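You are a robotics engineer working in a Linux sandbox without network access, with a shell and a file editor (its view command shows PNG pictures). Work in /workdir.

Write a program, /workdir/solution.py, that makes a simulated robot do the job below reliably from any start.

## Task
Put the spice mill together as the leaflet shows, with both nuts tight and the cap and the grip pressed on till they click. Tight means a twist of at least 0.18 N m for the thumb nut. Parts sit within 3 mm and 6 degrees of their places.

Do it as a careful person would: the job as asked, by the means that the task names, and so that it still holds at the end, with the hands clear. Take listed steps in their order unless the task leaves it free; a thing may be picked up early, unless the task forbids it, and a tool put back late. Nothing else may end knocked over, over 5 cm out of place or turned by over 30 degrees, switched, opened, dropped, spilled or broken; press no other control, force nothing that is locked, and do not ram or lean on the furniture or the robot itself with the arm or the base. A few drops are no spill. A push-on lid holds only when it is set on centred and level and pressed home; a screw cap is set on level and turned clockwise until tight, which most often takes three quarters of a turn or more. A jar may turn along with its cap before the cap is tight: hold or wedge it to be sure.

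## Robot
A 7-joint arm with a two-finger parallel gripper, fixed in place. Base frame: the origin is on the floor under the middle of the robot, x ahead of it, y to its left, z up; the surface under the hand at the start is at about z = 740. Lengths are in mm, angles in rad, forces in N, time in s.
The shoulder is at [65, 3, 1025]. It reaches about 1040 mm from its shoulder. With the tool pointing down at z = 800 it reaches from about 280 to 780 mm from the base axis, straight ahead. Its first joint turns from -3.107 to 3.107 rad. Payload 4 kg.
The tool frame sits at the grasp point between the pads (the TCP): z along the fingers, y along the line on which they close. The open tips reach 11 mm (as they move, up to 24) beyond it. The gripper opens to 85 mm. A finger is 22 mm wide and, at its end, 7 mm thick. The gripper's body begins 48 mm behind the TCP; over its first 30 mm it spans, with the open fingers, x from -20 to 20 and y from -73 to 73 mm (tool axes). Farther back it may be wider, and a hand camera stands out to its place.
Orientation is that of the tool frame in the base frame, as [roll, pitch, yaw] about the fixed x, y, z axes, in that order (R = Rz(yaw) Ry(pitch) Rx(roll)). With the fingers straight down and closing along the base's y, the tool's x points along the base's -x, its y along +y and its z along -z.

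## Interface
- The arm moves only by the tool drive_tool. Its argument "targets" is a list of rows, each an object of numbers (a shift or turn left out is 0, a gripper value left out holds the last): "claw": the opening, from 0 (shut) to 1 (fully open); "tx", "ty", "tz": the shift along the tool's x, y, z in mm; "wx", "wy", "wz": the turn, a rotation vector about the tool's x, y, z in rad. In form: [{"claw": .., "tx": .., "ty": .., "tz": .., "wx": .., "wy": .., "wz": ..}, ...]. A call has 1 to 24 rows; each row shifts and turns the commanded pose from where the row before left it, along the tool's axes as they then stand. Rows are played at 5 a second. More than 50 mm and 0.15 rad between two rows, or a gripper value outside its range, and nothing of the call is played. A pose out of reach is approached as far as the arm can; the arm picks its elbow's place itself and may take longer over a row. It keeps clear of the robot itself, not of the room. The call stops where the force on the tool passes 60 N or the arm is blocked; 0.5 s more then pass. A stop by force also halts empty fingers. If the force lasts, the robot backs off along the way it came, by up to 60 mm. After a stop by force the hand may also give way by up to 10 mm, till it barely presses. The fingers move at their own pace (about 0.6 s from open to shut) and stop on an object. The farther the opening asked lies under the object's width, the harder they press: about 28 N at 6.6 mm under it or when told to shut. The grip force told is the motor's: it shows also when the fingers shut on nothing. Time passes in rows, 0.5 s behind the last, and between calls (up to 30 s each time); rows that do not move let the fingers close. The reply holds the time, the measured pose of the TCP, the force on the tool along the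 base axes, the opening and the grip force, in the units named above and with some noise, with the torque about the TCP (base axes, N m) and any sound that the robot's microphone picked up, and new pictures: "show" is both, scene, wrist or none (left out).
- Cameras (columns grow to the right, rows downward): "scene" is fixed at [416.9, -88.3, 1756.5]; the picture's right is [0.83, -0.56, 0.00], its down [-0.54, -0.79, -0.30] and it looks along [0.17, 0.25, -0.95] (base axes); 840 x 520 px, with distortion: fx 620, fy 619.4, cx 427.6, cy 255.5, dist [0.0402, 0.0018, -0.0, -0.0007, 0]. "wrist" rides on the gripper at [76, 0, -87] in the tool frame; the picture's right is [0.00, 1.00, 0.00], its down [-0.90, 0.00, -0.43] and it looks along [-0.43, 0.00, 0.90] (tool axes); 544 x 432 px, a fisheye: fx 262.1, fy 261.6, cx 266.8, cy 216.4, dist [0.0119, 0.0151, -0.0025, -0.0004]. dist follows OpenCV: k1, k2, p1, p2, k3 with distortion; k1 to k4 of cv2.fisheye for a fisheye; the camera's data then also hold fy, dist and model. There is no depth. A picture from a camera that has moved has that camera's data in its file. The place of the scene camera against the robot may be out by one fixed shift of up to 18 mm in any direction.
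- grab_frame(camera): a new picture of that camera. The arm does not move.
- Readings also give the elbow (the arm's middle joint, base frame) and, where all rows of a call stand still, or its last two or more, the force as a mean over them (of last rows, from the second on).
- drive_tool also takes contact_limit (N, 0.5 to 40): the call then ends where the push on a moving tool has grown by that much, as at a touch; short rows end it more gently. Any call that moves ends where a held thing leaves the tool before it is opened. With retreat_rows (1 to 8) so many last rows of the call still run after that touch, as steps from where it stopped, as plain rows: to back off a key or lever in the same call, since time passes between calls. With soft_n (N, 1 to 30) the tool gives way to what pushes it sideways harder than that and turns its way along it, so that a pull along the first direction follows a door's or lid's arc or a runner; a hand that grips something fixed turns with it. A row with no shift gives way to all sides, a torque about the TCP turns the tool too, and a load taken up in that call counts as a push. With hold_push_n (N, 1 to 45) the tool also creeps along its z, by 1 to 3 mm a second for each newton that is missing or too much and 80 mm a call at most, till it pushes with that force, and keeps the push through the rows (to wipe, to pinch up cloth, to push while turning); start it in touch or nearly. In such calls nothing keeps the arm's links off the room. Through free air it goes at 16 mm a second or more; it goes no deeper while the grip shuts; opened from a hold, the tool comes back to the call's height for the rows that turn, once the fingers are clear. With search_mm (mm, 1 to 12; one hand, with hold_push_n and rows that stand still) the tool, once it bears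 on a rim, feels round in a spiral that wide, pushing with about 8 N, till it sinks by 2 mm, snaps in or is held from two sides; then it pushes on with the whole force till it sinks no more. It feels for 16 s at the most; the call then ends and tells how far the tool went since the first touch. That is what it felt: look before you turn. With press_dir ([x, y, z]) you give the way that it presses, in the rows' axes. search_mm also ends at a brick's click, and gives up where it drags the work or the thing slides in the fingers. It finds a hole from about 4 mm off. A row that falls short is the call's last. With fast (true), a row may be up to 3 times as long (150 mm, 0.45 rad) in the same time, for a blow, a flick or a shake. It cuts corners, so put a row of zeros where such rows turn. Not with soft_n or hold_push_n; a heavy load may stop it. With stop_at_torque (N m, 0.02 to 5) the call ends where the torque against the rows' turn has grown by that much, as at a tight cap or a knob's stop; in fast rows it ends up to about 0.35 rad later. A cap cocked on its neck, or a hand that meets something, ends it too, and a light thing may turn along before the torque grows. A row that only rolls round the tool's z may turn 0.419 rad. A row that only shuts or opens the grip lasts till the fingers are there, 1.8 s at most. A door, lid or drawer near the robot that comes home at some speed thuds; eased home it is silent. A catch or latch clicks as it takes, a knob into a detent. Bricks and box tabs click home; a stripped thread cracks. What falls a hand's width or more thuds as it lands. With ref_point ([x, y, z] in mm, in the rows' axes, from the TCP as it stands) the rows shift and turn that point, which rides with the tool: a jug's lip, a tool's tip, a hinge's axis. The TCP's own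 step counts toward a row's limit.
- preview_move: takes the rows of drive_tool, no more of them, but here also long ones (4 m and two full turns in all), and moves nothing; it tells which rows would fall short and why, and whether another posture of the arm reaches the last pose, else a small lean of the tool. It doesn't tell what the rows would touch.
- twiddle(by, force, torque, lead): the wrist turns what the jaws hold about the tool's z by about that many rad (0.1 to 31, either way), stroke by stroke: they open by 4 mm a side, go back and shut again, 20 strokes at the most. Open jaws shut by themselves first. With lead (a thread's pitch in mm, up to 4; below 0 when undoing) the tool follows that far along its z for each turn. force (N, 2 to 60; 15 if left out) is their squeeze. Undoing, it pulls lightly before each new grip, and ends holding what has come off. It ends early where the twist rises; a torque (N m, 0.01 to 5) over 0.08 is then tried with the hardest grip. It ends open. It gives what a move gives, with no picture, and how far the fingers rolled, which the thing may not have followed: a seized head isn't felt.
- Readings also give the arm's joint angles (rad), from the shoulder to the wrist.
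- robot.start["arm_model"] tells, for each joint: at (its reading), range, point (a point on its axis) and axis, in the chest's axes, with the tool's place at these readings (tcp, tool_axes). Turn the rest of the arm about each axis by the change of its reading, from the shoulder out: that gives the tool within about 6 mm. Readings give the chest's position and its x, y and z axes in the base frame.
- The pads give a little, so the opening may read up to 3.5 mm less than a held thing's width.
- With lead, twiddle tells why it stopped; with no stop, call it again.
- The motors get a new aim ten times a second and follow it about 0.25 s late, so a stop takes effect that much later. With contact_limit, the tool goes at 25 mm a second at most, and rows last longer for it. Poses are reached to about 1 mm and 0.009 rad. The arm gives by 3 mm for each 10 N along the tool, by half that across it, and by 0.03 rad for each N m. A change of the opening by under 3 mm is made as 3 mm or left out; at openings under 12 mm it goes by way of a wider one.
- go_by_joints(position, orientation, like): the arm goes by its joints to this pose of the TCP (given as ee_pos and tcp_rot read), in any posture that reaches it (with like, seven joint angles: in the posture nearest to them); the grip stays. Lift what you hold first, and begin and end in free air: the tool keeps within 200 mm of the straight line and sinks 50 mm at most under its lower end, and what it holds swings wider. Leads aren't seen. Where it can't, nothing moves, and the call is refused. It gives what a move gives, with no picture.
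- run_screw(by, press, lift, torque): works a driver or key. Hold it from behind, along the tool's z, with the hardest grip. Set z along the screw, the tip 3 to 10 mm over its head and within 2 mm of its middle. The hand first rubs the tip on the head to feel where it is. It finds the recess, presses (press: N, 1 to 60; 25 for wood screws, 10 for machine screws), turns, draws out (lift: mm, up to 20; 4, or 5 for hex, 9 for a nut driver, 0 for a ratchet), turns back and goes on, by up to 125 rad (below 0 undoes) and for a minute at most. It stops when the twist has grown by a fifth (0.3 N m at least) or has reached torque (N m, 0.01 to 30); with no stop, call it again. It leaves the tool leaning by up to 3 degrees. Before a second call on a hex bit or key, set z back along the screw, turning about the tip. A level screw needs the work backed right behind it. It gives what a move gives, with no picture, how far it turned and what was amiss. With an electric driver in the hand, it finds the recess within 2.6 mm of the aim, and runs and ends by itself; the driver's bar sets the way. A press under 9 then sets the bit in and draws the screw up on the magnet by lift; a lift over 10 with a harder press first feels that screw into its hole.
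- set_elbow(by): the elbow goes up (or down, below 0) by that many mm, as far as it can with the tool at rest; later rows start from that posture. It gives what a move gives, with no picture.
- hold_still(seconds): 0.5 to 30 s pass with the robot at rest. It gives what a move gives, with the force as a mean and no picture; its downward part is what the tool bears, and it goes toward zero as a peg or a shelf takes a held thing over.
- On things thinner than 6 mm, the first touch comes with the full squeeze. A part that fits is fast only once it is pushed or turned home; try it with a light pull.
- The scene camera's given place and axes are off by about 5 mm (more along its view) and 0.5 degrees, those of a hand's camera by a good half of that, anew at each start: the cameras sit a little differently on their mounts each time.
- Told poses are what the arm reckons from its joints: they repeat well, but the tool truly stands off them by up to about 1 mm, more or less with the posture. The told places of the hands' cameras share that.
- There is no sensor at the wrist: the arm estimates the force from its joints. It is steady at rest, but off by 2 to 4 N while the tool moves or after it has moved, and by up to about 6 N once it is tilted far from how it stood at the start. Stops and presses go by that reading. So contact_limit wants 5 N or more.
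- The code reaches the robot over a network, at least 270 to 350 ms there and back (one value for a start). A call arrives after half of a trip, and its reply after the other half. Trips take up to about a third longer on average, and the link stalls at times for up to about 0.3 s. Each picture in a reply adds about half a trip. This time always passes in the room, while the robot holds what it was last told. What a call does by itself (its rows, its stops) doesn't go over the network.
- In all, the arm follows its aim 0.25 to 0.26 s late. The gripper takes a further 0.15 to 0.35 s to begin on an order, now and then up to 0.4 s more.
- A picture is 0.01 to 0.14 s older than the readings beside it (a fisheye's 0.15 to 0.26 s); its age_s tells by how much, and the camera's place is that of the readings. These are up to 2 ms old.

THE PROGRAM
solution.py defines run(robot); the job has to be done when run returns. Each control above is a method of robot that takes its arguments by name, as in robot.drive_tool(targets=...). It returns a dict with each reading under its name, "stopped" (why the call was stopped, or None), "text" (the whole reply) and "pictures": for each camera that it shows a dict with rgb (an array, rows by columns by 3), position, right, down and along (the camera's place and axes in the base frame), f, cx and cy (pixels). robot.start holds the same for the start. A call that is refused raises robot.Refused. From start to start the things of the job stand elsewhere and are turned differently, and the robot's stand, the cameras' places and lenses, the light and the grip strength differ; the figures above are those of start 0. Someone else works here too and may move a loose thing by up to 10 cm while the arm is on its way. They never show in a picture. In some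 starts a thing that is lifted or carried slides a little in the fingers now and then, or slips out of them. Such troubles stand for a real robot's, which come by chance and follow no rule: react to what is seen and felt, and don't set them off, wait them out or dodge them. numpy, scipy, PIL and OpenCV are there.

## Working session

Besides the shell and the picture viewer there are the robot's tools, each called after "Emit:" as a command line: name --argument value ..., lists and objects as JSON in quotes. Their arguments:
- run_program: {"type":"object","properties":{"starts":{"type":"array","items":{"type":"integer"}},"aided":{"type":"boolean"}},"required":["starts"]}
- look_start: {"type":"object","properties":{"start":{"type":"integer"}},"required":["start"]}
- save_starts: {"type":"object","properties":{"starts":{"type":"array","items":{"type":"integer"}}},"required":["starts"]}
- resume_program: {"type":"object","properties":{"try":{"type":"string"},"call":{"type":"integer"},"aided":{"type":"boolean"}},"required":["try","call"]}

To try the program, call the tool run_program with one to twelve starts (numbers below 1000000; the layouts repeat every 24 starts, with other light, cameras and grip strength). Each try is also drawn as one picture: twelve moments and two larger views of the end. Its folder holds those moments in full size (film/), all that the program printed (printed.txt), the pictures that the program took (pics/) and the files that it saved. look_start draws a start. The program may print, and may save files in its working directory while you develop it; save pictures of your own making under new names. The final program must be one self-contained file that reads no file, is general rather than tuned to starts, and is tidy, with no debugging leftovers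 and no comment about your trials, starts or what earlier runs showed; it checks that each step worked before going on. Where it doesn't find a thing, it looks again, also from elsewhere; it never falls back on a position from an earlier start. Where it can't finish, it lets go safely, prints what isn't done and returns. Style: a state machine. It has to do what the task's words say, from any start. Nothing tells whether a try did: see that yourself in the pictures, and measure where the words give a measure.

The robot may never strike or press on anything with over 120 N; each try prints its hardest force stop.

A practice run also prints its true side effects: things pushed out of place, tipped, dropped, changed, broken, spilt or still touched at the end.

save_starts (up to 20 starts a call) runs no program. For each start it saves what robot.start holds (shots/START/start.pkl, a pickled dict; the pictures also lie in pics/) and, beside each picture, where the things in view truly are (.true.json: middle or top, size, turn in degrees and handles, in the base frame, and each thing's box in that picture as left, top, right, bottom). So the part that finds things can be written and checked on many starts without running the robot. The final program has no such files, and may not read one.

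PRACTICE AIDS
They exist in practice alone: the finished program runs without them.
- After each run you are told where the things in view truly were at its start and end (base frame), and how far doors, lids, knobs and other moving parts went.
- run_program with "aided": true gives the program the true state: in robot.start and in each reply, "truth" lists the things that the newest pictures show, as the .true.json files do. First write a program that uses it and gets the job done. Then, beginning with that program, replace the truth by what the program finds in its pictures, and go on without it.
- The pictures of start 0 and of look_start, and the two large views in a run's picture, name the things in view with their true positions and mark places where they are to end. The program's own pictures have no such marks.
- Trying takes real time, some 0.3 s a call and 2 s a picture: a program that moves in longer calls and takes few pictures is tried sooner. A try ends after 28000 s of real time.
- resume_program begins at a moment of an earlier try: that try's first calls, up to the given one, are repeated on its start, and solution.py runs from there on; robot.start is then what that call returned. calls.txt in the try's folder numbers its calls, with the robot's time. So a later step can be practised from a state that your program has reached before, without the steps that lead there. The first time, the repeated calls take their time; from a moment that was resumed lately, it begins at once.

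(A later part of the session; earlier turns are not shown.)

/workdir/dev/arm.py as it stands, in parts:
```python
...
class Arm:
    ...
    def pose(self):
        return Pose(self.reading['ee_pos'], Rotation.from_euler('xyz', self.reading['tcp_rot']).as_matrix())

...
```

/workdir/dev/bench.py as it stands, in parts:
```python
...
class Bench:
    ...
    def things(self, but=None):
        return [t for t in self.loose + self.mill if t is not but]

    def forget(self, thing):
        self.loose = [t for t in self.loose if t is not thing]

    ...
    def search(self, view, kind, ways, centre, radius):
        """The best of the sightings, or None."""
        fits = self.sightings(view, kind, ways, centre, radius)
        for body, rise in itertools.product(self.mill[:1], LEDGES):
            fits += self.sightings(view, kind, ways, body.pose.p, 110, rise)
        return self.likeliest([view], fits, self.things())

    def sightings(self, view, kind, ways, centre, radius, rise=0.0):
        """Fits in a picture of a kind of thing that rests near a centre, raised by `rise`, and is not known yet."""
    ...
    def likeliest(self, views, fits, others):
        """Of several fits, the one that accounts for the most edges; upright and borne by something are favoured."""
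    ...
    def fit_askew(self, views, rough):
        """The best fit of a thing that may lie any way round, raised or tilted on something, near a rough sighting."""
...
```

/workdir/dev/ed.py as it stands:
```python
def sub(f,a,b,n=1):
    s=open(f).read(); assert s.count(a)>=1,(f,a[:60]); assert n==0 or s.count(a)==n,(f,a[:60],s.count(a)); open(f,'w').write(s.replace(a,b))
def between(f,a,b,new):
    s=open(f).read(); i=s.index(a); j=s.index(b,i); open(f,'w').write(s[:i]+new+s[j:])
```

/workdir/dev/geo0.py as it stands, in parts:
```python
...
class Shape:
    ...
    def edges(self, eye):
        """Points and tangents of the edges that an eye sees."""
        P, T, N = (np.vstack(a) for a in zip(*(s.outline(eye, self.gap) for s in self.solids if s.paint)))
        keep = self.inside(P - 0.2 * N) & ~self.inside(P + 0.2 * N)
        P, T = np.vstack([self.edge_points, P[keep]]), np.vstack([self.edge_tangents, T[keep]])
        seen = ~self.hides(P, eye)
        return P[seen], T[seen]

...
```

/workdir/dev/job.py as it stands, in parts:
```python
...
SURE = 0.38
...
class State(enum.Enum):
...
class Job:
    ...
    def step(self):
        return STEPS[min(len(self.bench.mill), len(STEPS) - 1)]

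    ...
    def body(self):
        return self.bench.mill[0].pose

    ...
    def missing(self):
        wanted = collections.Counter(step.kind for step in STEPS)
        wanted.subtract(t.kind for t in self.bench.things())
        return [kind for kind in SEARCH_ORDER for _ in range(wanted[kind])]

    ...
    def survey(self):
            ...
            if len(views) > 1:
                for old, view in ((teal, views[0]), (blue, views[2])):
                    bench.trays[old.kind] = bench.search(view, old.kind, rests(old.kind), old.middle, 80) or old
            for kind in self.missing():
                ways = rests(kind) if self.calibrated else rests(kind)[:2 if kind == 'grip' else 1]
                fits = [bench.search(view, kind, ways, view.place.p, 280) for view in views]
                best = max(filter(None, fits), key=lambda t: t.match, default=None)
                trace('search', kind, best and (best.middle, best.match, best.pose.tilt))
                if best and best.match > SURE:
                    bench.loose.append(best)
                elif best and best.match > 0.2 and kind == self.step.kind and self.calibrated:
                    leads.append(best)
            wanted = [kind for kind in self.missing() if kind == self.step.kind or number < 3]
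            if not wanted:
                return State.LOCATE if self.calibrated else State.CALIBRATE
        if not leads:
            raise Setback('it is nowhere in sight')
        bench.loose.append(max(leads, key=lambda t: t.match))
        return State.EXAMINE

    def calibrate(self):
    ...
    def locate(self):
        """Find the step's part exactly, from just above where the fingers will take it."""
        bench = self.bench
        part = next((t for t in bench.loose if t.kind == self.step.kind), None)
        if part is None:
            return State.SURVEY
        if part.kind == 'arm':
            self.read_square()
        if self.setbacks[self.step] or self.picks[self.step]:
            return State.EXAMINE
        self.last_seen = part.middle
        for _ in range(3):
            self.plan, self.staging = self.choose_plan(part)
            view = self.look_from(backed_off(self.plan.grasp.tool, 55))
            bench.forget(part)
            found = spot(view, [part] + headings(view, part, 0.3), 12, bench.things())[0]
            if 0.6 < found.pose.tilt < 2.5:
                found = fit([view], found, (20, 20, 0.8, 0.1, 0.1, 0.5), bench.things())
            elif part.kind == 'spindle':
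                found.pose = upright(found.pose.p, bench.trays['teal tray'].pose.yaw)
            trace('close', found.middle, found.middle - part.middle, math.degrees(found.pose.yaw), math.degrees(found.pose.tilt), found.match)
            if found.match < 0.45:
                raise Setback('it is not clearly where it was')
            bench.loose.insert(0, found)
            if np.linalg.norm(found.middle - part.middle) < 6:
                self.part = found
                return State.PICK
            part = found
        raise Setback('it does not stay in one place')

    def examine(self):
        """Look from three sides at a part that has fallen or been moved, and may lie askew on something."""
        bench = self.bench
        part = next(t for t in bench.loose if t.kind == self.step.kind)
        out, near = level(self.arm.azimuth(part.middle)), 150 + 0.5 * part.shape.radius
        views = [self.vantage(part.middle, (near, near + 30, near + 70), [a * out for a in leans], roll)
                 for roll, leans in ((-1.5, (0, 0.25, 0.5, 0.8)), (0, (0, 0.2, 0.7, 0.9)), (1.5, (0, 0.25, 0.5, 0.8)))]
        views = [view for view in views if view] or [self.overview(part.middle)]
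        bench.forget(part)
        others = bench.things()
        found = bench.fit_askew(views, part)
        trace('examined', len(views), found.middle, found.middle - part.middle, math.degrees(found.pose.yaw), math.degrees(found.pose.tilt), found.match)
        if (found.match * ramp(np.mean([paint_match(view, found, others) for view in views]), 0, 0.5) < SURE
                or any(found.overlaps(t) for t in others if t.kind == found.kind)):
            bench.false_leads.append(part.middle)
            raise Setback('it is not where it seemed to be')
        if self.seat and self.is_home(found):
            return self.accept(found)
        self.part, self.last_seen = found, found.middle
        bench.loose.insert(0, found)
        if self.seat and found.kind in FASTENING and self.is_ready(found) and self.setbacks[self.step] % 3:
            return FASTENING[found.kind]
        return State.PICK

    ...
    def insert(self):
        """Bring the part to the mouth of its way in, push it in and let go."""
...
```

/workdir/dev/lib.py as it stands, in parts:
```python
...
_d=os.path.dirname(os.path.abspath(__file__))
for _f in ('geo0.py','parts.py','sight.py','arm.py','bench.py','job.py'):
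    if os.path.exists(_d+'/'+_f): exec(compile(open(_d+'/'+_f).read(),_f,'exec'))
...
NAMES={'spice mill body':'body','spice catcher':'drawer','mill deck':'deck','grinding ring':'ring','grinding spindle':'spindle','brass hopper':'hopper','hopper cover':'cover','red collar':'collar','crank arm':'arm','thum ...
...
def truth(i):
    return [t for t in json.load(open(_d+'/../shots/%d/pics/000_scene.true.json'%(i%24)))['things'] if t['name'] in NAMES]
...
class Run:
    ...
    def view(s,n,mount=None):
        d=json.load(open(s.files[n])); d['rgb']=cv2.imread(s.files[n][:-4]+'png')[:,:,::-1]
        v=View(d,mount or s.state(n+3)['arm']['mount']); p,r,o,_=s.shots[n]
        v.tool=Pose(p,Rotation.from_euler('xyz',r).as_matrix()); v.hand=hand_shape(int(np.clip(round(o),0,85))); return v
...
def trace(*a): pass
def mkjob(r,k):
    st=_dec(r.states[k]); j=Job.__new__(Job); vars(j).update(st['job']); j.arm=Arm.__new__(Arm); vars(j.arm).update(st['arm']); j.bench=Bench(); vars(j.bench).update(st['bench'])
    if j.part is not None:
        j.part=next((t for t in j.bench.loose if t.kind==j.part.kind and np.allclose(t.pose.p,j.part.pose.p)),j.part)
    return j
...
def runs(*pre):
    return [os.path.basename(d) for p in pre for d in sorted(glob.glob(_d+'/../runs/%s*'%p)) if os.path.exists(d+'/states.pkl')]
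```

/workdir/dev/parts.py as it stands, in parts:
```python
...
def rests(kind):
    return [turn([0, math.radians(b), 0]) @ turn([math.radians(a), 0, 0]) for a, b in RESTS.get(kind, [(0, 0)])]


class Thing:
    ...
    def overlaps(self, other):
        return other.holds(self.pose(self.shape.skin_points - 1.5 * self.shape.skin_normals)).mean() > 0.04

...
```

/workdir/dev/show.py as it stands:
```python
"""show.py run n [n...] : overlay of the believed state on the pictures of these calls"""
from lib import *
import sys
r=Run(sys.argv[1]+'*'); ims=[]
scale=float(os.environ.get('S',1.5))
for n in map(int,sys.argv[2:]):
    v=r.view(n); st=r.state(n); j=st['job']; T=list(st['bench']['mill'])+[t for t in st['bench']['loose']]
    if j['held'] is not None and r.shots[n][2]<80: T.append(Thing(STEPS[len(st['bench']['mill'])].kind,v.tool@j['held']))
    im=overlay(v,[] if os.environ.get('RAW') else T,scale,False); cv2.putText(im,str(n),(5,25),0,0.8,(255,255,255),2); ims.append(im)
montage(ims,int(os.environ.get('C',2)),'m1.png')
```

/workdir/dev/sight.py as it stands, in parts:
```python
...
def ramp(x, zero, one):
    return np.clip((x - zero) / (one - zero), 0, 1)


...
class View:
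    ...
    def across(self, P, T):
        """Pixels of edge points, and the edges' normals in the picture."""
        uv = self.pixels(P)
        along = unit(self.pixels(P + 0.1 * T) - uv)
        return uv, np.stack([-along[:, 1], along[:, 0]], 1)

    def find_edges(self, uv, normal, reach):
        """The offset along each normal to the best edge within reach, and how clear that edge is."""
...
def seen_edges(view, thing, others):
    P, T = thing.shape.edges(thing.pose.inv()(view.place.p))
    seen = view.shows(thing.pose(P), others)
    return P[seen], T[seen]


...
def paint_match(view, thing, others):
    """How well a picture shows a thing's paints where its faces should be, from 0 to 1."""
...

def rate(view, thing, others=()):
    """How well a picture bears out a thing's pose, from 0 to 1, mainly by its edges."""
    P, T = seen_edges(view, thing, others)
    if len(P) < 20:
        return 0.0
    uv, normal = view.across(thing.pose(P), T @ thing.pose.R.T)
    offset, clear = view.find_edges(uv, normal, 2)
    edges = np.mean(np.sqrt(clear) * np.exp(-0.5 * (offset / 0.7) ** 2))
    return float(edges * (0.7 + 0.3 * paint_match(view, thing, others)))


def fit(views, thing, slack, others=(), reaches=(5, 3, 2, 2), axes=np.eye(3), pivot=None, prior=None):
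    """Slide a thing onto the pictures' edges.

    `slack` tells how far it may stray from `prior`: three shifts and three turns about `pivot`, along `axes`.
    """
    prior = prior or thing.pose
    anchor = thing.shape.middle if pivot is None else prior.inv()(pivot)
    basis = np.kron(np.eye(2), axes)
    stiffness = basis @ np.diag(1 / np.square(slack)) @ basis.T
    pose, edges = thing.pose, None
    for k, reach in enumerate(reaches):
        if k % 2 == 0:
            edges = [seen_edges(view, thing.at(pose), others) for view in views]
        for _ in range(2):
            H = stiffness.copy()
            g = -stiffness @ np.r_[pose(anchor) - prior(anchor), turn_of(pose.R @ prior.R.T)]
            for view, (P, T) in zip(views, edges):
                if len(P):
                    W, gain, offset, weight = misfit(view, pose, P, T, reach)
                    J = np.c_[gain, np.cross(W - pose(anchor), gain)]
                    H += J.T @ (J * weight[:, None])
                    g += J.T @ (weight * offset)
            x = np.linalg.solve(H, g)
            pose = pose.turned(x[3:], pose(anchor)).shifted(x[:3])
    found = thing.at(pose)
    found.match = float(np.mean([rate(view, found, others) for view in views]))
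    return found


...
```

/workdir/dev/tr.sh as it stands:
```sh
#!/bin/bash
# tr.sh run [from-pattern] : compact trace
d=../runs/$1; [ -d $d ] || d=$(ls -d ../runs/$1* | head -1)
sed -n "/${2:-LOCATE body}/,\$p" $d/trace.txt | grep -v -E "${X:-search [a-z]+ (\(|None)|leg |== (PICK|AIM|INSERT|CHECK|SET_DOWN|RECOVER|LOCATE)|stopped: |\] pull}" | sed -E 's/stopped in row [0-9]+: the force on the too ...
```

```bash
cd /workdir/dev; cp job.py job_c.txt; cp bench.py bench_c.txt; cp sight.py sight_c.txt; cat > e15.py <<'E'
from ed import *
between('sight.py','def rate(view','def fit(views','''def edge_support(view, thing, others):
    """A thing's edges in a picture: their pixels, their normals, and how well the picture bears each out."""
    P, T = seen_edges(view, thing, others)
    if len(P) < 20:
        return np.zeros((0, 2)), np.zeros((0, 2)), np.zeros(0)
    uv, normal = view.across(thing.pose(P), T @ thing.pose.R.T)
    offset, clear = view.find_edges(uv, normal, 2)
    return uv, normal, np.sqrt(clear) * np.exp(-0.5 * (offset / 0.7) ** 2)


def rate(view, thing, others=()):
    """How well a picture bears out a thing's pose, from 0 to 1, mainly by its edges."""
    support = edge_support(view, thing, others)[2]
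    return float(support.mean() * (0.7 + 0.3 * paint_match(view, thing, others))) if len(support) else 0.0


def novelty(view, things, others, backdrop):
    """For each thing, the share of its match that is left without the edges that known things account for."""
    lines = [edge_support(view, t, [o for o in others if o is not t]) for t in others + backdrop]
    known, known_normals, _ = (np.concatenate(column) for column in zip(*lines))
    shares = []
    for thing in things:
        uv, normal, support = edge_support(view, thing, others)
        taken = ((np.linalg.norm(uv[:, None] - known, axis=2) < 3) & (abs(normal @ known_normals.T) > 0.9)).any(1)
        enough = np.count_nonzero(~taken) > 0.25 * len(taken)
        shares.append(min(support[~taken].mean() / (support.mean() + 1e-9), 1.0) if enough else 0.0)
    return shares


''')
E
python e15.py; cat > t43.py <<'E'
from lib import *
import sys
# every calibrated SURVEY view: top sightings with novelty
for name in runs(*sys.argv[1:]):
    r=Run(name); ks=sorted(r.states,key=lambda k:list(r.states).index(k))
    for i,k in enumerate(ks[:-1]):
        if k[1]!='EXAMINE': continue
        end=next((q[0] for q in ks if q[0]>k[0]),None)
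        if end is None: continue
        j=mkjob(r,k); b=j.bench
        ns=[n for n in sorted(r.files) if k[0]<n<=end]
        if not ns or b.mill and abs(np.linalg.det(j.body.R)-1)>1e-2: continue
        part=next(t for t in b.loose if t.kind==j.step.kind); b.forget(part)
        trays=list(b.trays.values()); others=b.things()
        s=''
        if ks[i-1][1] in('SURVEY',) or ks[i-1][1]=='LOCATE' and ks[i-2][1]=='SURVEY':
            n=max([n for n in r.files if n<=k[0]]); v=r.view(n)
            s='survey %.2f nov %.2f'%(part.match,novelty(v,[part],others+b.sockets,trays)[0])
        views=[r.view(n) for n in ns]
        f=b.fit_askew(views,part)
        nov=np.mean([novelty(v,[f],others+b.sockets,trays)[0] for v in views])
        pm=ramp(np.mean([paint_match(v,f,others) for v in views]),0,0.5)
        lab='?'
        if r.truth:
            T=[t for n in ns if n in r.truth for t in (r.truth[n]['things'] if isinstance(r.truth[n],dict) else r.truth[n]) if NAMES.get(t['name'])==part.kind]
            lab='T' if T and min(np.linalg.norm(t['centre']-f.middle) for t in T)<6 else 'F'
        print(lab,name[:3],name[9:],k[0],part.kind,s,'| ex',len(views),'%.2f paint %.2f nov %.2f'%(f.match,pm,nov),'tilt',round(math.degrees(f.pose.tilt)),flush=True)
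E
(timeout 560 python t43.py 026_start225 026_start222 026_start223 026_start224 > o1.txt 2>&1 &  timeout 560 python t43.py 025 > o2.txt 2>&1; wait); cat o1.txt; cat o2.txt
```

```text
? 026 225 25 drawer survey 0.72 nov 1.00 | ex 3 0.65 paint 1.00 nov 0.99 tilt 0
? 026 225 115 nut  | ex 3 0.73 paint 1.00 nov 1.00 tilt 0
? 026 225 143 nut survey 0.54 nov 0.64 | ex 3 0.35 paint 1.00 nov 0.81 tilt 86
? 026 225 149 nut survey 0.53 nov 0.50 | ex 3 0.27 paint 1.00 nov 0.77 tilt 99
? 026 225 155 nut survey 0.55 nov 0.40 | ex 3 0.29 paint 1.00 nov 0.68 tilt 98
? 026 225 161 nut survey 0.48 nov 0.72 | ex 3 0.30 paint 1.00 nov 0.75 tilt 99
? 026 225 167 nut survey 0.46 nov 0.45 | ex 3 0.38 paint 1.00 nov 0.96 tilt 94
? 026 225 173 nut survey 0.51 nov 0.78 | ex 3 0.34 paint 1.00 nov 0.91 tilt 81
? 026 225 179 nut survey 0.42 nov 0.90 | ex 2 0.41 paint 1.00 nov 0.90 tilt 113
? 026 225 184 nut survey 0.38 nov 0.83 | ex 1 0.56 paint 1.00 nov 0.92 tilt 112
? 026 225 193 nut survey 0.52 nov 0.51 | ex 2 0.38 paint 1.00 nov 0.50 tilt 71
? 026 225 204 nut survey 0.43 nov 0.20 | ex 1 0.59 paint 1.00 nov 0.09 tilt 82
? 026 225 209 nut  | ex 2 0.51 paint 1.00 nov 0.19 tilt 76
? 026 225 214 nut  | ex 2 0.48 paint 1.00 nov 0.83 tilt 110
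? 026 222 181 arm  | ex 3 0.73 paint 1.00 nov 1.00 tilt 0
? 026 222 240 grip  | ex 3 0.34 paint 1.00 nov 0.56 tilt 93
? 026 222 246 grip survey 0.61 nov 1.00 | ex 3 0.62 paint 1.00 nov 1.00 tilt 76
? 026 223 22 body survey 0.81 nov 1.00 | ex 3 0.70 paint 1.00 nov 1.00 tilt 0
? 026 223 35 body survey 0.79 nov 1.00 | ex 3 0.70 paint 1.00 nov 1.00 tilt 0
? 026 223 111 hopper survey 0.77 nov 1.00 | ex 3 0.68 paint 1.00 nov 1.00 tilt 0
? 026 223 161 nut survey 0.74 nov 1.00 | ex 3 0.65 paint 1.00 nov 1.00 tilt 0
? 026 223 251 grip survey 0.53 nov 1.00 | ex 3 0.65 paint 1.00 nov 1.00 tilt 78
? 026 223 264 grip  | ex 3 0.67 paint 1.00 nov 1.00 tilt 0
? 026 224 85 hopper survey 0.73 nov 0.99 | ex 3 0.71 paint 1.00 nov 1.00 tilt 0
? 026 224 222 grip survey 0.73 nov 1.00 | ex 3 0.66 paint 1.00 nov 1.00 tilt 0
T 025 14 21 body survey 0.74 nov 1.00 | ex 3 0.71 paint 1.00 nov 1.00 tilt 0
T 025 14 45 drawer survey 0.43 nov 1.00 | ex 3 0.58 paint 1.00 nov 1.00 tilt 0
T 025 14 90 ring survey 0.51 nov 0.98 | ex 3 0.73 paint 1.00 nov 1.00 tilt 22
T 025 14 103 ring survey 0.59 nov 1.00 | ex 3 0.67 paint 1.00 nov 1.00 tilt 23
T 025 14 152 hopper survey 0.46 nov 1.00 | ex 3 0.67 paint 1.00 nov 1.00 tilt 5
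T 025 14 178 nut  | ex 3 0.70 paint 1.00 nov 1.00 tilt 0
T 025 14 216 nut survey 0.73 nov 1.00 | ex 2 0.68 paint 1.00 nov 0.99 tilt 4
T 025 14 229 nut  | ex 3 0.69 paint 1.00 nov 1.00 tilt 0
F 025 14 265 cover  | ex 3 0.38 paint 0.00 nov 0.00 tilt 8
F 025 14 278 cover survey 0.54 nov 1.00 | ex 3 0.27 paint 1.00 nov 1.00 tilt 71
F 025 14 291 cover survey 0.41 nov 1.00 | ex 3 0.32 paint 1.00 nov 1.00 tilt 151
F 025 14 306 cover survey 0.69 nov 1.00 | ex 3 0.29 paint 1.00 nov 1.00 tilt 78
F 025 14 320 cover survey 0.39 nov 1.00 | ex 3 0.31 paint 1.00 nov 1.00 tilt 90
F 025 14 334 cover survey 0.38 nov 1.00 | ex 3 0.33 paint 1.00 nov 1.00 tilt 151
F 025 14 351 cover survey 0.45 nov 1.00 | ex 3 0.34 paint 1.00 nov 1.00 tilt 64
F 025 14 367 cover survey 0.35 nov 1.00 | ex 3 0.37 paint 1.00 nov 1.00 tilt 72
F 025 14 380 cover survey 0.58 nov 1.00 | ex 3 0.26 paint 1.00 nov 1.00 tilt 90
F 025 14 396 cover survey 0.35 nov 0.00 | ex 3 0.34 paint 1.00 nov 1.00 tilt 90
F 025 14 414 cover survey 0.34 nov 0.00 | ex 3 0.38 paint 0.74 nov 0.73 tilt 93
T 025 21 32 drawer survey 0.40 nov 1.00 | ex 3 0.62 paint 1.00 nov 1.00 tilt 21
T 025 21 45 drawer  | ex 3 0.56 paint 1.00 nov 1.00 tilt 0
T 025 21 72 deck survey 0.80 nov 1.00 | ex 3 0.85 paint 1.00 nov 1.00 tilt 180
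T 025 21 85 deck  | ex 3 0.75 paint 1.00 nov 1.00 tilt 11
T 025 21 186 nut  | ex 3 0.62 paint 1.00 nov 1.00 tilt 0
T 025 21 237 collar survey 0.82 nov 1.00 | ex 3 0.79 paint 1.00 nov 1.00 tilt 0
F 025 21 265 arm  | ex 3 0.21 paint 0.01 nov 1.00 tilt 111
T 025 21 272 arm survey 0.80 nov 0.00 | ex 3 0.73 paint 1.00 nov 1.00 tilt 0
T 025 21 286 arm survey 0.69 nov 1.00 | ex 3 0.68 paint 1.00 nov 1.00 tilt 91
T 025 21 301 arm  | ex 3 0.73 paint 1.00 nov 1.00 tilt 0
T 025 21 351 grip  | ex 3 0.63 paint 1.00 nov 1.00 tilt 0
T 025 21 364 grip survey 0.64 nov 1.00 | ex 3 0.66 paint 1.00 nov 1.00 tilt 0
F 025 23 21 body survey 0.44 nov 1.00 | ex 3 0.70 paint 1.00 nov 1.00 tilt 0
T 025 23 38 drawer survey 0.69 nov 1.00 | ex 3 0.65 paint 1.00 nov 1.00 tilt 0
T 025 23 154 nut survey 0.53 nov 0.93 | ex 3 0.60 paint 1.00 nov 0.99 tilt 43
T 025 23 188 cover survey 0.54 nov 1.00 | ex 3 0.71 paint 1.00 nov 1.00 tilt 10
T 025 23 215 collar survey 0.64 nov 1.00 | ex 3 0.72 paint 1.00 nov 1.00 tilt 90
T 025 23 229 collar  | ex 3 0.71 paint 1.00 nov 1.00 tilt 0
T 025 23 259 arm  | ex 3 0.68 paint 1.00 nov 1.00 tilt 0
T 025 23 272 arm survey 0.64 nov 1.00 | ex 3 0.72 paint 1.00 nov 1.00 tilt 0
F 025 23 302 cap  | ex 3 0.40 paint 1.00 nov 0.50 tilt 94
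F 025 23 307 cap  | ex 3 0.36 paint 1.00 nov 0.48 tilt 94
F 025 23 314 cap survey 0.49 nov 0.51 | ex 3 0.54 paint 1.00 nov 0.46 tilt 86
F 025 23 319 cap  | ex 3 0.63 paint 1.00 nov 0.58 tilt 90
F 025 23 325 cap  | ex 3 0.59 paint 1.00 nov 0.59 tilt 91
F 025 23 331 cap  | ex 3 0.60 paint 1.00 nov 0.53 tilt 90
F 025 23 337 cap  | ex 3 0.65 paint 1.00 nov 0.26 tilt 88
F 025 23 343 cap  | ex 3 0.61 paint 1.00 nov 0.26 tilt 87
F 025 23 349 cap  | ex 3 0.66 paint 1.00 nov 0.49 tilt 87
F 025 23 355 cap  | ex 3 0.70 paint 1.00 nov 0.49 tilt 93
F 025 23 361 cap  | ex 3 0.65 paint 1.00 nov 0.55 tilt 90
T 025 5 22 body survey 0.71 nov 1.00 | ex 3 0.69 paint 1.00 nov 1.00 tilt 0
T 025 5 55 drawer survey 0.66 nov 1.00 | ex 3 0.54 paint 1.00 nov 1.00 tilt 0
T 025 5 100 ring  | ex 3 0.69 paint 1.00 nov 0.99 tilt 1
T 025 5 185 nut survey 0.61 nov 1.00 | ex 2 0.63 paint 1.00 nov 0.98 tilt 2
T 025 5 198 nut  | ex 3 0.67 paint 1.00 nov 1.00 tilt 0
F 025 5 268 arm  | ex 3 0.35 paint 1.00 nov 0.39 tilt 87
T 025 5 275 arm survey 0.63 nov 1.00 | ex 3 0.57 paint 1.00 nov 1.00 tilt 92
T 025 5 281 arm  | ex 2 0.59 paint 1.00 nov 1.00 tilt 92
T 025 5 287 arm  | ex 2 0.59 paint 1.00 nov 1.00 tilt 93
F 025 5 293 arm  | ex 2 0.59 paint 1.00 nov 0.99 tilt 88
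T 025 5 299 arm  | ex 2 0.57 paint 1.00 nov 1.00 tilt 92
T 025 5 305 arm  | ex 2 0.55 paint 1.00 nov 0.99 tilt 91
F 025 5 317 arm  | ex 2 0.63 paint 1.00 nov 1.00 tilt 88
T 025 5 323 arm  | ex 2 0.56 paint 1.00 nov 1.00 tilt 93
F 025 5 329 arm  | ex 2 0.62 paint 1.00 nov 0.99 tilt 88
T 025 9 20 body survey 0.77 nov 1.00 | ex 3 0.76 paint 1.00 nov 1.00 tilt 0
T 025 9 44 drawer survey 0.82 nov 1.00 | ex 3 0.67 paint 1.00 nov 1.00 tilt 0
T 025 9 86 ring survey 0.46 nov 1.00 | ex 3 0.42 paint 1.00 nov 1.00 tilt 180
F 025 9 99 ring  | ex 3 0.43 paint 1.00 nov 1.00 tilt 180
T 025 9 112 ring  | ex 3 0.72 paint 1.00 nov 1.00 tilt 0
T 025 9 153 hopper survey 0.76 nov 0.99 | ex 3 0.72 paint 1.00 nov 1.00 tilt 0
F 025 9 246 collar  | ex 3 0.43 paint 0.00 nov 0.46 tilt 81
F 025 9 252 collar survey 0.38 nov 1.00 | ex 1 0.00 paint 0.00 nov 0.00 tilt 0
T 025 9 259 collar survey 0.59 nov 1.00 | ex 1 0.76 paint 1.00 nov 1.00 tilt 2
T 025 9 262 collar  | ex 3 0.50 paint 0.99 nov 0.67 tilt 4
T 025 9 267 collar  | ex 3 0.49 paint 0.97 nov 0.67 tilt 4
T 025 9 273 collar  | ex 3 0.47 paint 0.98 nov 0.67 tilt 3
T 025 9 279 collar  | ex 3 0.49 paint 0.99 nov 0.67 tilt 3
T 025 9 285 collar  | ex 3 0.49 paint 1.00 nov 0.67 tilt 3
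T 025 9 291 collar  | ex 3 0.49 paint 1.00 nov 0.67 tilt 4
T 025 9 297 collar  | ex 3 0.46 paint 1.00 nov 0.67 tilt 3
T 025 9 303 collar  | ex 3 0.48 paint 1.00 nov 0.67 tilt 7
```

```bash
cd /workdir/dev; grep -E "^\[(26[6-9]|27[0-3])\]" ../runs/025_start21/trace.txt | cut -c1-150; python - <<'E'
from lib import *
r=Run('025_start21'); print([n for n in r.files if 262<n<276],[n for n in r.shots if 262<n<276])
E
```

```text
[268] examined 3 [624.82 195.82 753.99] [-23.91 -26.27  -1.79] -44.94 110.92 0.21
[268] SETBACK it is not where it seemed to be 
[268] == RECOVER crank arm t=1150 cpu=108 mb=512
[270] == LOCATE crank arm t=1159 cpu=108 mb=512
[270] == SURVEY crank arm t=1159 cpu=108 mb=512
[271] search arm ([679.22 301.8  755.62], 0.80, 0.00)
[271] == LOCATE crank arm t=1163 cpu=123 mb=512
[272] square 8.99 0.66
[272] == EXAMINE crank arm t=1182 cpu=124 mb=512
[265, 266, 267, 268, 271, 272, 273, 274, 275] [265, 266, 267, 268, 271, 272, 273, 274, 275]
```

```bash
cd /workdir/dev; cat > e16.py <<'E'
from ed import *
between('sight.py','def novelty(','def fit(views','')
sub('bench.py','''        return self.likeliest([view], fits, self.things())

''','''        for thing, share in zip(fits, self.novelty(view, fits)):
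            thing.match *= share
        return self.likeliest([view], fits, self.things())

    def novelty(self, view, fits):
        """For each fit, from 0 to 1, how far its match stands without the edges that known things account for."""
        trays = [t for t in self.trays.values() if all(t.kind != thing.kind for thing in fits)]
        known = [edge_support(view, t, self.things(but=t)) for t in self.things() + trays if fits]
        for thing in fits:
            uv, normal, support = edge_support(view, thing, self.things())
            own = np.ones(len(uv), bool)
            for pixels, normals, _ in known:
                own &= ~((np.linalg.norm(uv[:, None] - pixels, axis=2) < 3) & (abs(normal @ normals.T) > 0.9)).any(1)
            usual = support.sum() / max(len(support), 1) + 1e-9
            yield min((support[own].sum() / usual + 5) / (own.sum() + 5), 1.0) ** 2

''')
sub('job.py','''                if best and best.match > SURE:
                    bench.loose.append(best)
''','''                if best and best.match > SURE + 0.12 * len(bench.false_leads):
                    bench.loose.insert(0 if self.calibrated else len(bench.loose), best)
''')
sub('job.py','''        bench.loose.append(max(leads, key=lambda t: t.match))
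        return State.EXAMINE
''','''        bench.loose.insert(0, max(leads, key=lambda t: t.match))
        return State.LOCATE
''')
sub('job.py','''        part = next((t for t in bench.loose if t.kind == self.step.kind), None)
        if part is None:
            return State.SURVEY
''','''        if self.step.kind in self.missing():
            return State.SURVEY
        part = next(t for t in bench.loose if t.kind == self.step.kind)
''')
sub('job.py','''        if (found.match * ramp(np.mean([paint_match(view, found, others) for view in views]), 0, 0.5) < SURE
                or any(found.overlaps(t) for t in others if t.kind == found.kind)):
''','''        painted = ramp(np.mean([paint_match(view, found, others) for view in views]), 0, 0.5)
        novel = np.mean([share for view in views for share in bench.novelty(view, [found])])
        trace('novel', painted, novel)
        if found.match * painted * novel < SURE or any(found.overlaps(t) for t in others if t.kind == found.kind):
''')
E
python e16.py; cat > t44.py <<'E'
from lib import *
import sys
# initial surveys: novelty of what was found; and re-search on later survey views
for name in runs(*sys.argv[1:]):
    r=Run(name); ks=list(r.states)
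    for i,k in enumerate(ks[:-1]):
        if k[1]!='SURVEY' or k[0]<5: continue
        j=mkjob(r,k); b=j.bench
        ns=[n for n in sorted(r.files) if k[0]<n<=ks[i+1][0]]
        for n in ns[:1]:
            v=r.view(n); t=time.time(); f=b.search(v,j.step.kind,rests(j.step.kind),v.place.p,280)
            print(name[4:],n,j.step.kind,f and (f.middle,round(f.match,2),round(f.pose.tilt,1)),'%.1fs'%(time.time()-t),flush=True)
E
(timeout 560 python t44.py 026_start225  > o1.txt 2>&1 &  timeout 560 python t44.py 026_start22[1-46-8] > o2.txt 2>&1; wait); cat o1.txt; cat o2.txt
```

```text
start225 25 drawer (array([ 774.1 , -275.03,  761.74]), np.float64(0.72), 0.0) 3.6s
start225 139 nut (array([ 350.54, -436.68,  747.25]), np.float64(0.07), 3.1) 29.0s
start225 143 nut (array([ 523.89, -285.58,  760.75]), np.float64(0.35), 3.1) 17.5s
start225 149 nut (array([ 471.21, -375.35,  766.14]), np.float64(0.35), 1.6) 16.9s
start225 155 nut (array([ 524.72, -282.76,  760.75]), np.float64(0.29), 3.1) 18.3s
start225 161 nut (array([ 524.43, -285.19,  760.75]), np.float64(0.34), 3.1) 19.8s
start225 167 nut (array([ 524.34, -285.41,  760.75]), np.float64(0.31), 3.1) 10.4s
start225 173 nut (array([ 524.81, -284.21,  760.75]), np.float64(0.37), 3.1) 9.6s
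start225 179 nut (array([ 463.38, -384.35,  766.14]), np.float64(0.35), 1.6) 10.8s
start225 184 nut (array([ 495.11, -347.1 ,  766.14]), np.float64(0.27), 1.6) 10.9s
start225 193 nut (array([ 523.97, -286.62,  766.14]), np.float64(0.41), 1.6) 9.9s
start225 204 nut (array([ 510.08, -262.52,  829.25]), np.float64(0.16), 3.1) 9.8s
start221 84 hopper (array([ 745.51, -369.91,  766.73]), np.float64(0.68), 0.0) 3.3s
start222 246 grip (array([756.25, -48.67, 753.31]), np.float64(0.61), 1.4) 37.8s
start223 22 body (array([651.  , -18.68, 791.7 ]), np.float64(0.81), 0.0) 4.0s
start223 35 body (array([652.68, -20.1 , 791.59]), np.float64(0.8), 0.0) 2.5s
start223 111 hopper (array([ 714.33, -240.04,  766.82]), np.float64(0.77), 0.0) 2.4s
start223 161 nut (array([587.86, 302.64, 751.83]), np.float64(0.74), 0.0) 9.6s
start223 251 grip (array([ 483.2 , -322.53,  753.4 ]), np.float64(0.53), 1.4) 15.5s
start224 85 hopper (array([ 761.63, -167.11,  767.07]), np.float64(0.71), 0.0) 4.0s
start224 222 grip (array([ 474.4 , -145.22,  756.85]), np.float64(0.73), 0.0) 20.7s
start226 168 collar (array([ 721.38, -276.4 ,  749.44]), np.float64(0.88), 0.0) 0.6s
start227 175 collar (array([ 658.63, -388.15,  749.45]), np.float64(0.83), 0.0) 1.0s
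start228 25 drawer (array([629.23, 334.75, 761.71]), np.float64(0.75), 0.0) 3.9s
```

```bash
cd /workdir/dev; W=170 ./tr.sh 026_start221 "LOCATE crank arm" | head -24; echo; W=170 ./tr.sh 026_start222 "LOCATE crank grip" | head -30; echo;  W=170 ./tr.sh 026_start227 "LOCATE spice" | head -16; echo; W=170 ./tr.sh 026_start228 "LOCATE crank grip" | head -24
```

```text
[173] square -2.73 0.49
[174] close [561.92 -328.31 755.63] [0.41 0.34 -0.01] -90.30 0.00 0.69
[174] grasp [562.11 -291.29 770.17] ([0. 0. 0.], -1.05) 39.80 False ([0. 0. 0.], -1.61)
[178] closed [-0.21 0. 0.23] 22.00 44.50 (-1.10, 0.60, 3.10)
[180] load [0.18 1.06 -0.14] [-0. 0. -0.01] 0.60
[180] mill [543.14 -111.51 739.53] [-0.2 -0.91 -0. ] -0.14 0.72
[180] guide [0.77 -1.28 168.48] 179.72 0.46
[185] in 10.25 [0.02 -0.8 166.04] (0.00, -0.10, 2.70) TOUCH
[186] search [-1.2, 0.1, 0.0] [-0.19 -1.77 166.13]
[188] in 10.34 [0.03 -2.71 166.14] (-1.00, 0.60, 5.10) TOUCH
[188] SETBACK it does not go in 
[191] load [0.26 0.08 0.04] [-0. -0. 0.] 0.58
[191] mill [543.21 -111.66 739.53] [0.07 -0.16 -0. ] 0.08 0.71
[191] guide [-0.16 -1.44 168.5 ] 179.70 0.53
[196] in 9.97 [-0.72 -0.94 165.77] (-1.80, 1.50, 2.60) TOUCH
[197] search [-2.0, 3.8, 0.2] SANK [-3.66 -3.91 166.29]
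[199] in 10.37 [-3.51 -3.06 166.18] (-3.60, -0.60, 2.00) TOUCH
[199] SETBACK it does not go in 
[202] load [-0.14 -0.36 -0.33] [0. 0.01 0. ] 0.63
[204] down -0.84 (-1.30, 0.50, 3.80)
[207] square 4.59 0.52
[207] == EXAMINE crank arm t=963
[210] examined 3 [419.53 -280.59 751. ] [-0.19 -0.64 0.24] -126.50 0.00 0.64
[210] grasp [441.55 -250.83 765.54] ([0. 0. 0.], -1.63) 39.80 False ([0. 0. 0.], -1.48)

[222] close [614.8 -417.86 753.61] [-1.51 1.01 0.24] -149.36 76.16 0.70
[222] grasp [602.1 -425.4 763.5] ([0.51 -0.86 0. ], 1.20) 37 False ([0.09 0.32 0. ], -0.11)
[226] closed [-0.95 -0. 0.75] 27.60 41.60 (0.00, 1.10, -2.60)
[229] load [0.13 -0.27 -1.27] [-0. -0. 0.] 0.69
[229] mill [557.98 -3.97 739.78] [-0.16 -0.37 0. ] 0.00 0.80
[229] guide [75.76 -1.29 173.82] -0.43 0.61
[233] in 1.47 [76.08 -1.9 173.21] (0.20, -4.40, 2.10) None
[234] heard: 'thud'
[235] SETBACK it has not slid down its pin 
[238] mill [558.44 -4.78 739.77] [0.46 -0.81 -0.01] 0.02 0.83
[238] check [74.98 -2. 165.77] 0.44 254.98 0.09 (0.09, 0.10, 0.09, 0.05, 0.04, 0.05)
[238] SETBACK it is not home 
[240] == EXAMINE crank grip t=1003
[243] examined 3 [565.45 -47.61 892.2 ] [9.58 32.05 -30.15] 178.08 98.10 0.36
[243] SETBACK it is not where it seemed to be 
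[245] == SURVEY crank grip t=1022
[246] == EXAMINE crank grip t=1027
[249] examined 3 [753.84 -50.72 753.16] [-2.04 -1.84 -0.15] 132.79 76.47 0.62
[249] grasp [745.18 -38.46 766.75] ([-0.79 -0.63 0. ], -0.61) 46 False ([0.25 0.22 0. ], -0.69)
[253] closed [-0.23 -0. 0.02] 27.30 41.70 (2.80, -1.40, -0.80)
[255] load [-0.06 -0.35 -0. ] [-0. -0.01 -0. ] 0.68
[255] mill [558.36 -3.83 739.72] [-0.07 0.96 -0.05] -0.17 0.79
[255] guide [76.42 -2.3 173.57] -1.43 0.65
[259] in -0.21 [76.11 -2.99 171.55] (0.30, -1.90, -1.70) None
[261] == PINCH crank grip t=1089
[262] side ([0.94 -1.26 0. ], -0.76) (-1.14, 1.07, -0.12, 2.10, -1.42, 1.46, 1.57) (209.00, -337.00, 1227.70) [0. 0. -0.]
[267] heard: 'snap'
[268] pinched 44.40 42.00 (1.70, 0.70, -2.10) [-0.22 0.13 -0.74] Counter({'thud': 1, 'snap': 1})
[271] mill [557.99 -4.64 739.7 ] [-0.37 -0.81 -0.01] 0.18 0.80
[271] check [74.88 -1.4 164.77] 2.35 209.84 0.73 (0.73, 0.37, 0.26, 0.25, 0.14, 0.13)

[22] close [642.1 205.26 762.14] [-0.52 -0.49 0.33] -82.06 0.00 0.54
[22] grasp [608.73 200.61 775.62] ([0.02 -0.15 0. ], -0.21) 35.50 False ([-0.03 -0.15 0. ], -0.00)
[26] closed [0.44 0. 0.45] 17.60 37.40 (2.10, 0.90, -0.20)
[29] load [-1.24 -1.73 2.22] [-0. -0.07 0. ] 0.49
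[29] mill [553.31 -101.35 740.24] [0.32 -0.17 0.05] 0.02 0.59
[34] in 49.62 [-0.81 -52.91 13.54] (-0.50, 0.00, -0.20) TOUCH
[34] SETBACK it does not go in 
[37] load [0.81 0.45 -3.42] [-0. 0.11 0. ] 0.49
[37] mill [552.66 -101.28 740.3 ] [-0.66 0.07 0.05] -0.07 0.57
[42] in 0.96 [0.46 -3.92 14.96] (0.10, 1.20, -1.30) None
[44] mill [553.13 -101.51 740.54] [0.48 -0.23 0.24] 0.11 0.72
[44] check [-0.27 -3.03 13.85] 2.22 -0.26 0.65 (0.65, 0.25, 0.38, 0.28, 0.26, 0.17)
[45] close [742.38 179.69 756.05] [-1.8 -0.2 0.27] -81.81 0.03 0.83
[45] grasp [749.49 130.3 764.46] ([0. 0. 0.], -0.04) 82 False ([0. 0. 0.], 0.10)
[49] closed [0.26 0. 0.24] 62.70 37.60 (1.30, 1.50, 0.70)
[52] load [-0.42 -2.22 -0.34] [0.01 -0. 0.01] 0.74

[219] close [498.29 -242.1 753.28] [-0.38 0.03 -0.07] -107.82 78.79 0.79
[219] grasp [490.86 -254.24 772.82] ([0.63 -0.35 0. ], -1.24) 46 True ([-0.6 -0.3 0. ], -0.53)
[223] closed [-0.4 -0. -0.27] 27.50 39.00 (-1.30, -1.70, -0.10)
[225] load [0.29 -1.4 -0.29] [-0. 0. -0.] 0.72
[227] down 0.40 (0.10, -1.80, 0.40)
[229] == EXAMINE crank grip t=987
[232] SETBACK the arm has come to a limit 
[236] == EXAMINE crank grip t=1019
[239] examined 3 [436.39 -255.21 756.85] [0.1 -0.34 -0.5 ] 109.00 0.00 0.71
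[239] grasp [436.39 -255.21 773.36] ([-0. 0. 0.], 0.14) 46 False ([-0. 0. 0.], -0.11)
[243] closed [-0.76 -0. 0.14] 27.50 38.50 (-1.00, -0.60, 0.00)
[245] load [-0.63 -0.72 -0.16] [0. -0. 0.] 0.75
[245] mill [564.59 36.63 739.56] [0.37 -0.16 -0.04] 0.05 0.80
[245] guide [75.11 -1.07 175.45] -1.06 0.54
[249] in 0.56 [75.53 -1.07 172.26] (-0.80, 0.00, 0.60) None
[251] == PINCH crank grip t=1064
[252] side ([1.04 -1.18 0. ], -0.76) (-1.57, 1.39, -0.91, 2.07, -1.05, 0.70, 1.30) (53.00, -412.90, 1106.10) [-0.01 -0. -0.01]
[257] heard: 'snap'
[258] pinched 44.30 39.20 (-2.50, -3.60, -0.70) [-0.33 -0.27 -0.69] Counter({'snap': 1})
[261] mill [564.39 36.68 739.55] [-0.2 0.05 -0.02] 0.11 0.83
[261] check [75.55 -0.23 164.83] 2.59 209.92 0.65 (0.65, 0.41, 0.26, 0.20, 0.12, 0.11)
[261] == FINISH crank grip t=1094
[262] mill [563.7 36.93 739.54] [-0.69 0.25 -0.01] -0.09 0.77
[262] last body 0.23 0.81
```

```bash
cd /workdir/dev; grep -E "^\[(23[0-5])\]" ../runs/026_start222/calls.log | sed -E 's/joint angles.*chest axes[^|]*\|//' | cut -c1-420; S=1.3 C=2 python show.py 026_start222 229 235 255 261
```

```text
[230] drive_tool {'contact_limit': 9} 6 -> time_s: 983.9 | ee_pos: [561.7, -82.4, 964.6] | tcp_rot: [-3.14, 0.332, -0.269] | ft_force: [-1.3, -1.5, -1.7] | moment: [0.02, -0.31, -0.19] | opening: 27.6 | grip_force: 41.7 | joint angles: [-0.14, 0.794, 0.105, 0.977, -0.093, 1.705, -0.042] | elbow: [357.1, -46.9, 1319.0] | joints allow a turn about the tool's z of: [3.491, -3.491] | chest position: [-0.1, -0.1, 1024.8] 
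[231] drive_tool {'contact_limit': 9.0} 2 -> time_s: 985.2 | ee_pos: [562.0, -82.7, 959.5] | tcp_rot: [-3.14, 0.332, -0.269] | ft_force: [-0.4, -2.3, -0.3] | moment: [0.24, -0.24, -0.14] | opening: 27.6 | grip_force: 41.5 | joint angles: [-0.138, 0.798, 0.105, 0.988, -0.093, 1.691, -0.04] | elbow: [358.0, -47.3, 1318.2] | joints allow a turn about the tool's z of: [3.491, -3.491] | chest position: [-0.1, -0.1, 1024.8
[232] drive_tool {'contact_limit': 9.0} 3 -> time_s: 986.6 | ee_pos: [562.4, -81.7, 953.0] | tcp_rot: [-3.14, 0.332, -0.269] | ft_force: [-1.5, -3.0, -0.1] | moment: [0.26, -0.5, -0.28] | opening: 27.6 | grip_force: 41.7 | joint angles: [-0.136, 0.801, 0.105, 1.0, -0.093, 1.676, -0.042] | elbow: [358.8, -47.2, 1317.1] | joints allow a turn about the tool's z of: [3.491, -3.491] | chest position: [-0.1, -0.1, 1024.8] 
[233] drive_tool {'contact_limit': 7} 6 -> time_s: 988.6 | ee_pos: [561.7, -82.0, 945.8] | tcp_rot: [3.142, 0.33, -0.27] | ft_force: [0.2, -4.4, 2.1] | moment: [0.09, -0.1, -0.14] | opening: 27.6 | grip_force: 42.3 | joint angles: [-0.136, 0.805, 0.105, 1.016, -0.093, 1.655, -0.042] | elbow: [360.0, -45.9, 1316.0] | joints allow a turn about the tool's z of: [3.491, -3.665] | chest position: [-0.1, -0.1, 1024.8] | ch
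[234] drive_tool {} 1 -> time_s: 989.9 | ee_pos: [561.9, -81.2, 944.2] | tcp_rot: [-3.133, 0.334, -0.267] | ft_force: [0.5, -1.9, -0.7] | mean force: [0.29, -2.68, 0.25] | moment: [-0.02, -0.01, -0.16] | opening: 36.9 | grip_force: 0.1 |  heard: thud
[235] drive_tool {'show': 'wrist'} 5 -> time_s: 991.7 | ee_pos: [575.9, -85.7, 987.4] | tcp_rot: [-3.133, 0.33, -0.267] | ft_force: [-0.6, -2.8, -2.4] | mean force: [-1.04, -2.38, -1.85] | moment: [0.28, 0.16, -0.43] | opening: 36.9 | grip_force: 0.1 | joint angles: [-0.148, 0.826, 0.105, 0.841, -0.099, 1.808, -0.044] | elbow: [365.0, -51.0, 1309.9] | joints allow a turn about the tool's z of: [3.316, -3.491] | chest
```

View /workdir/dev/m1.png

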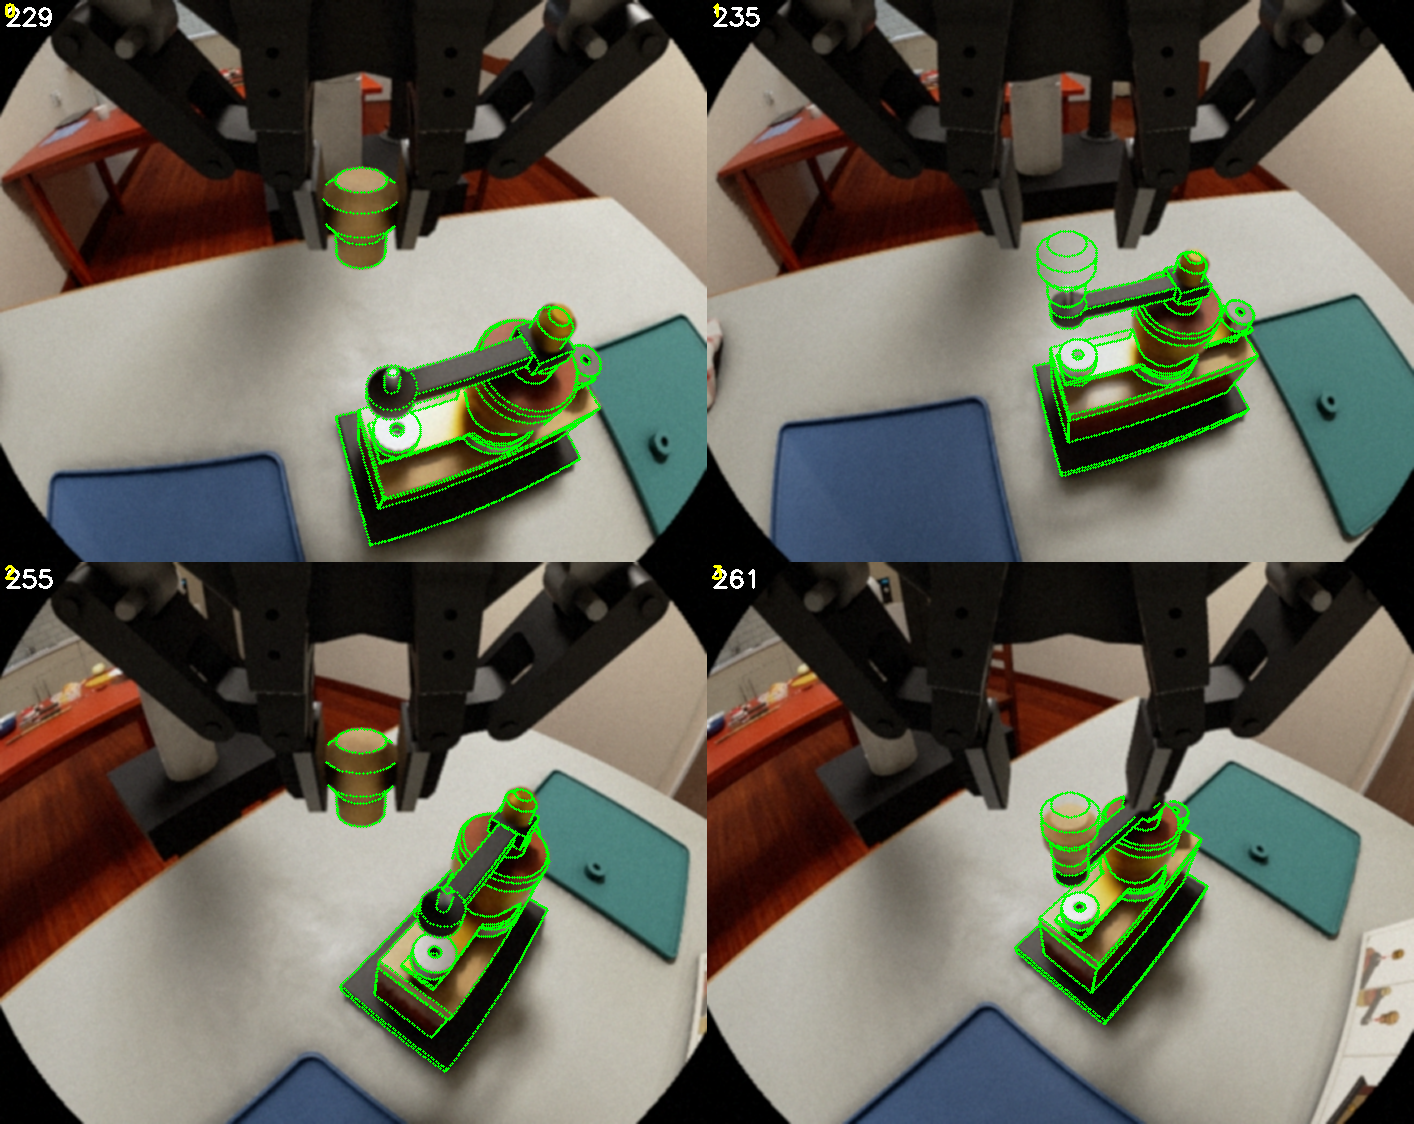

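```bash
cd /workdir/runs; for d in 02[1-6]_*; do awk -v d=$d '/== (AIM|INSERT) crank grip/{on=1} /== (CHECK|PINCH|LOCATE)/{ if(on&&s!="") print d, s, $3; on=0; s=""} on&&/\] (in|guide|load) /{ gsub(/stopped in row.*/,"TOUCH"); gsub(/  +/," "); gsub(/\[ /,"["); if($2=="in") s=s" | "$2" "$3" "$(NF-1)" "$NF; else if($2=="guide") s=s" | g "$5; else s=s" | l "$3" "$4" "$5} on&&/SETBACK|heard/{s=s" | "$2" "$3" "$4" "$5" "$6}' $d/trace.txt; done | cut -c1-200
```

```text
022_start34  | l [-0.69 1.07 -0.69] | g 173.12] | in 0.19 -0.70) None PINCH
022_start35  | l [-0.39 1.14 -0.29] | g 174.87] | in -0.92 0.70) None PINCH
022_start36  | l [0.07 -0.61 -0.3 | g 174.01] | in 0.33 0.30) None PINCH
022_start39  | l [-0.14 0.44 -1.25] | g 173.86] | in 0.03 0.50) None PINCH
022_start40  | l [-0.03 0.52 -0.32] | g 174.16] | in -0.08 1.30) None PINCH
022_start42  | l [0.13 -0.35 -0.46] | g 174.12] | in -0.09 0.10) None PINCH
022_start43  | l [-0.03 0.98 -0.85] | g 174.94] | in 0.27 1.40) None PINCH
022_start44  | l [0.18 -0.58 -0.51] | g 173.94] | in 0.28 1.70) None PINCH
023_start214  | l [-0.44 0.75 -1.15] | g 175.08] | in -0.36 -1.00) None PINCH
023_start215  | l [-0.61 0.53 -0.71] | g 174.32] | in 1.00 4.40) None PINCH
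023_start216  | l [0.34 -0.87 -0.03] | g 175.07] | in -0.53 1.00) None PINCH
023_start218  | l [-0.66 -0.79 -1. | g 173.42] | in -0.39 -0.50) None PINCH
023_start219  | l [-0.06 -0.97 -0.18] | g 173.64] | in 0.21 -1.30) None PINCH
023_start220  | l [-0.07 -0.52 -1.27] | g 174.2 | in 0.50 2.50) None PINCH
024_start1  | SETBACK DROP the held thing LOCATE
024_start1  | l [-0.2 0.55 -0.86] | g 173.95] | in 0.08 1.60) None PINCH
025_start21  | SETBACK DROP the held thing LOCATE
025_start21  | l [0.42 -1.02 -0.98] | g 174.59] | in 1.55 0.30) None PINCH
026_start221  | l [-0.28 0.46 -0.04] | g 173.72] | in 0.26 3.00) None PINCH
026_start222  | l [0.13 -0.27 -1.27] | g 173.82] | in 1.47 2.10) None | heard: 'thud'    | SETBACK it has not slid CHECK
026_start222  | l [-0.06 -0.35 -0. | g 173.57] | in -0.21 -1.70) None PINCH
026_start223  | l [-0.5 0.72 -0.67] | g 173.57] | in -0.51 0.70) None PINCH
026_start224  | l [-0.63 1.06 -1. | g 173.83] | in 0.51 1.70) None PINCH
026_start226  | l [-0.61 0.69 -1.21] | g 174.31] | in -0.88 -2.00) None PINCH
026_start227  | l [-0.14 -1.33 -0.58] | g 174.32] | in 0.32 1.30) None PINCH
026_start228  | l [-0.63 -0.72 -0.16] | g 175.45] | in 0.56 0.60) None PINCH
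```

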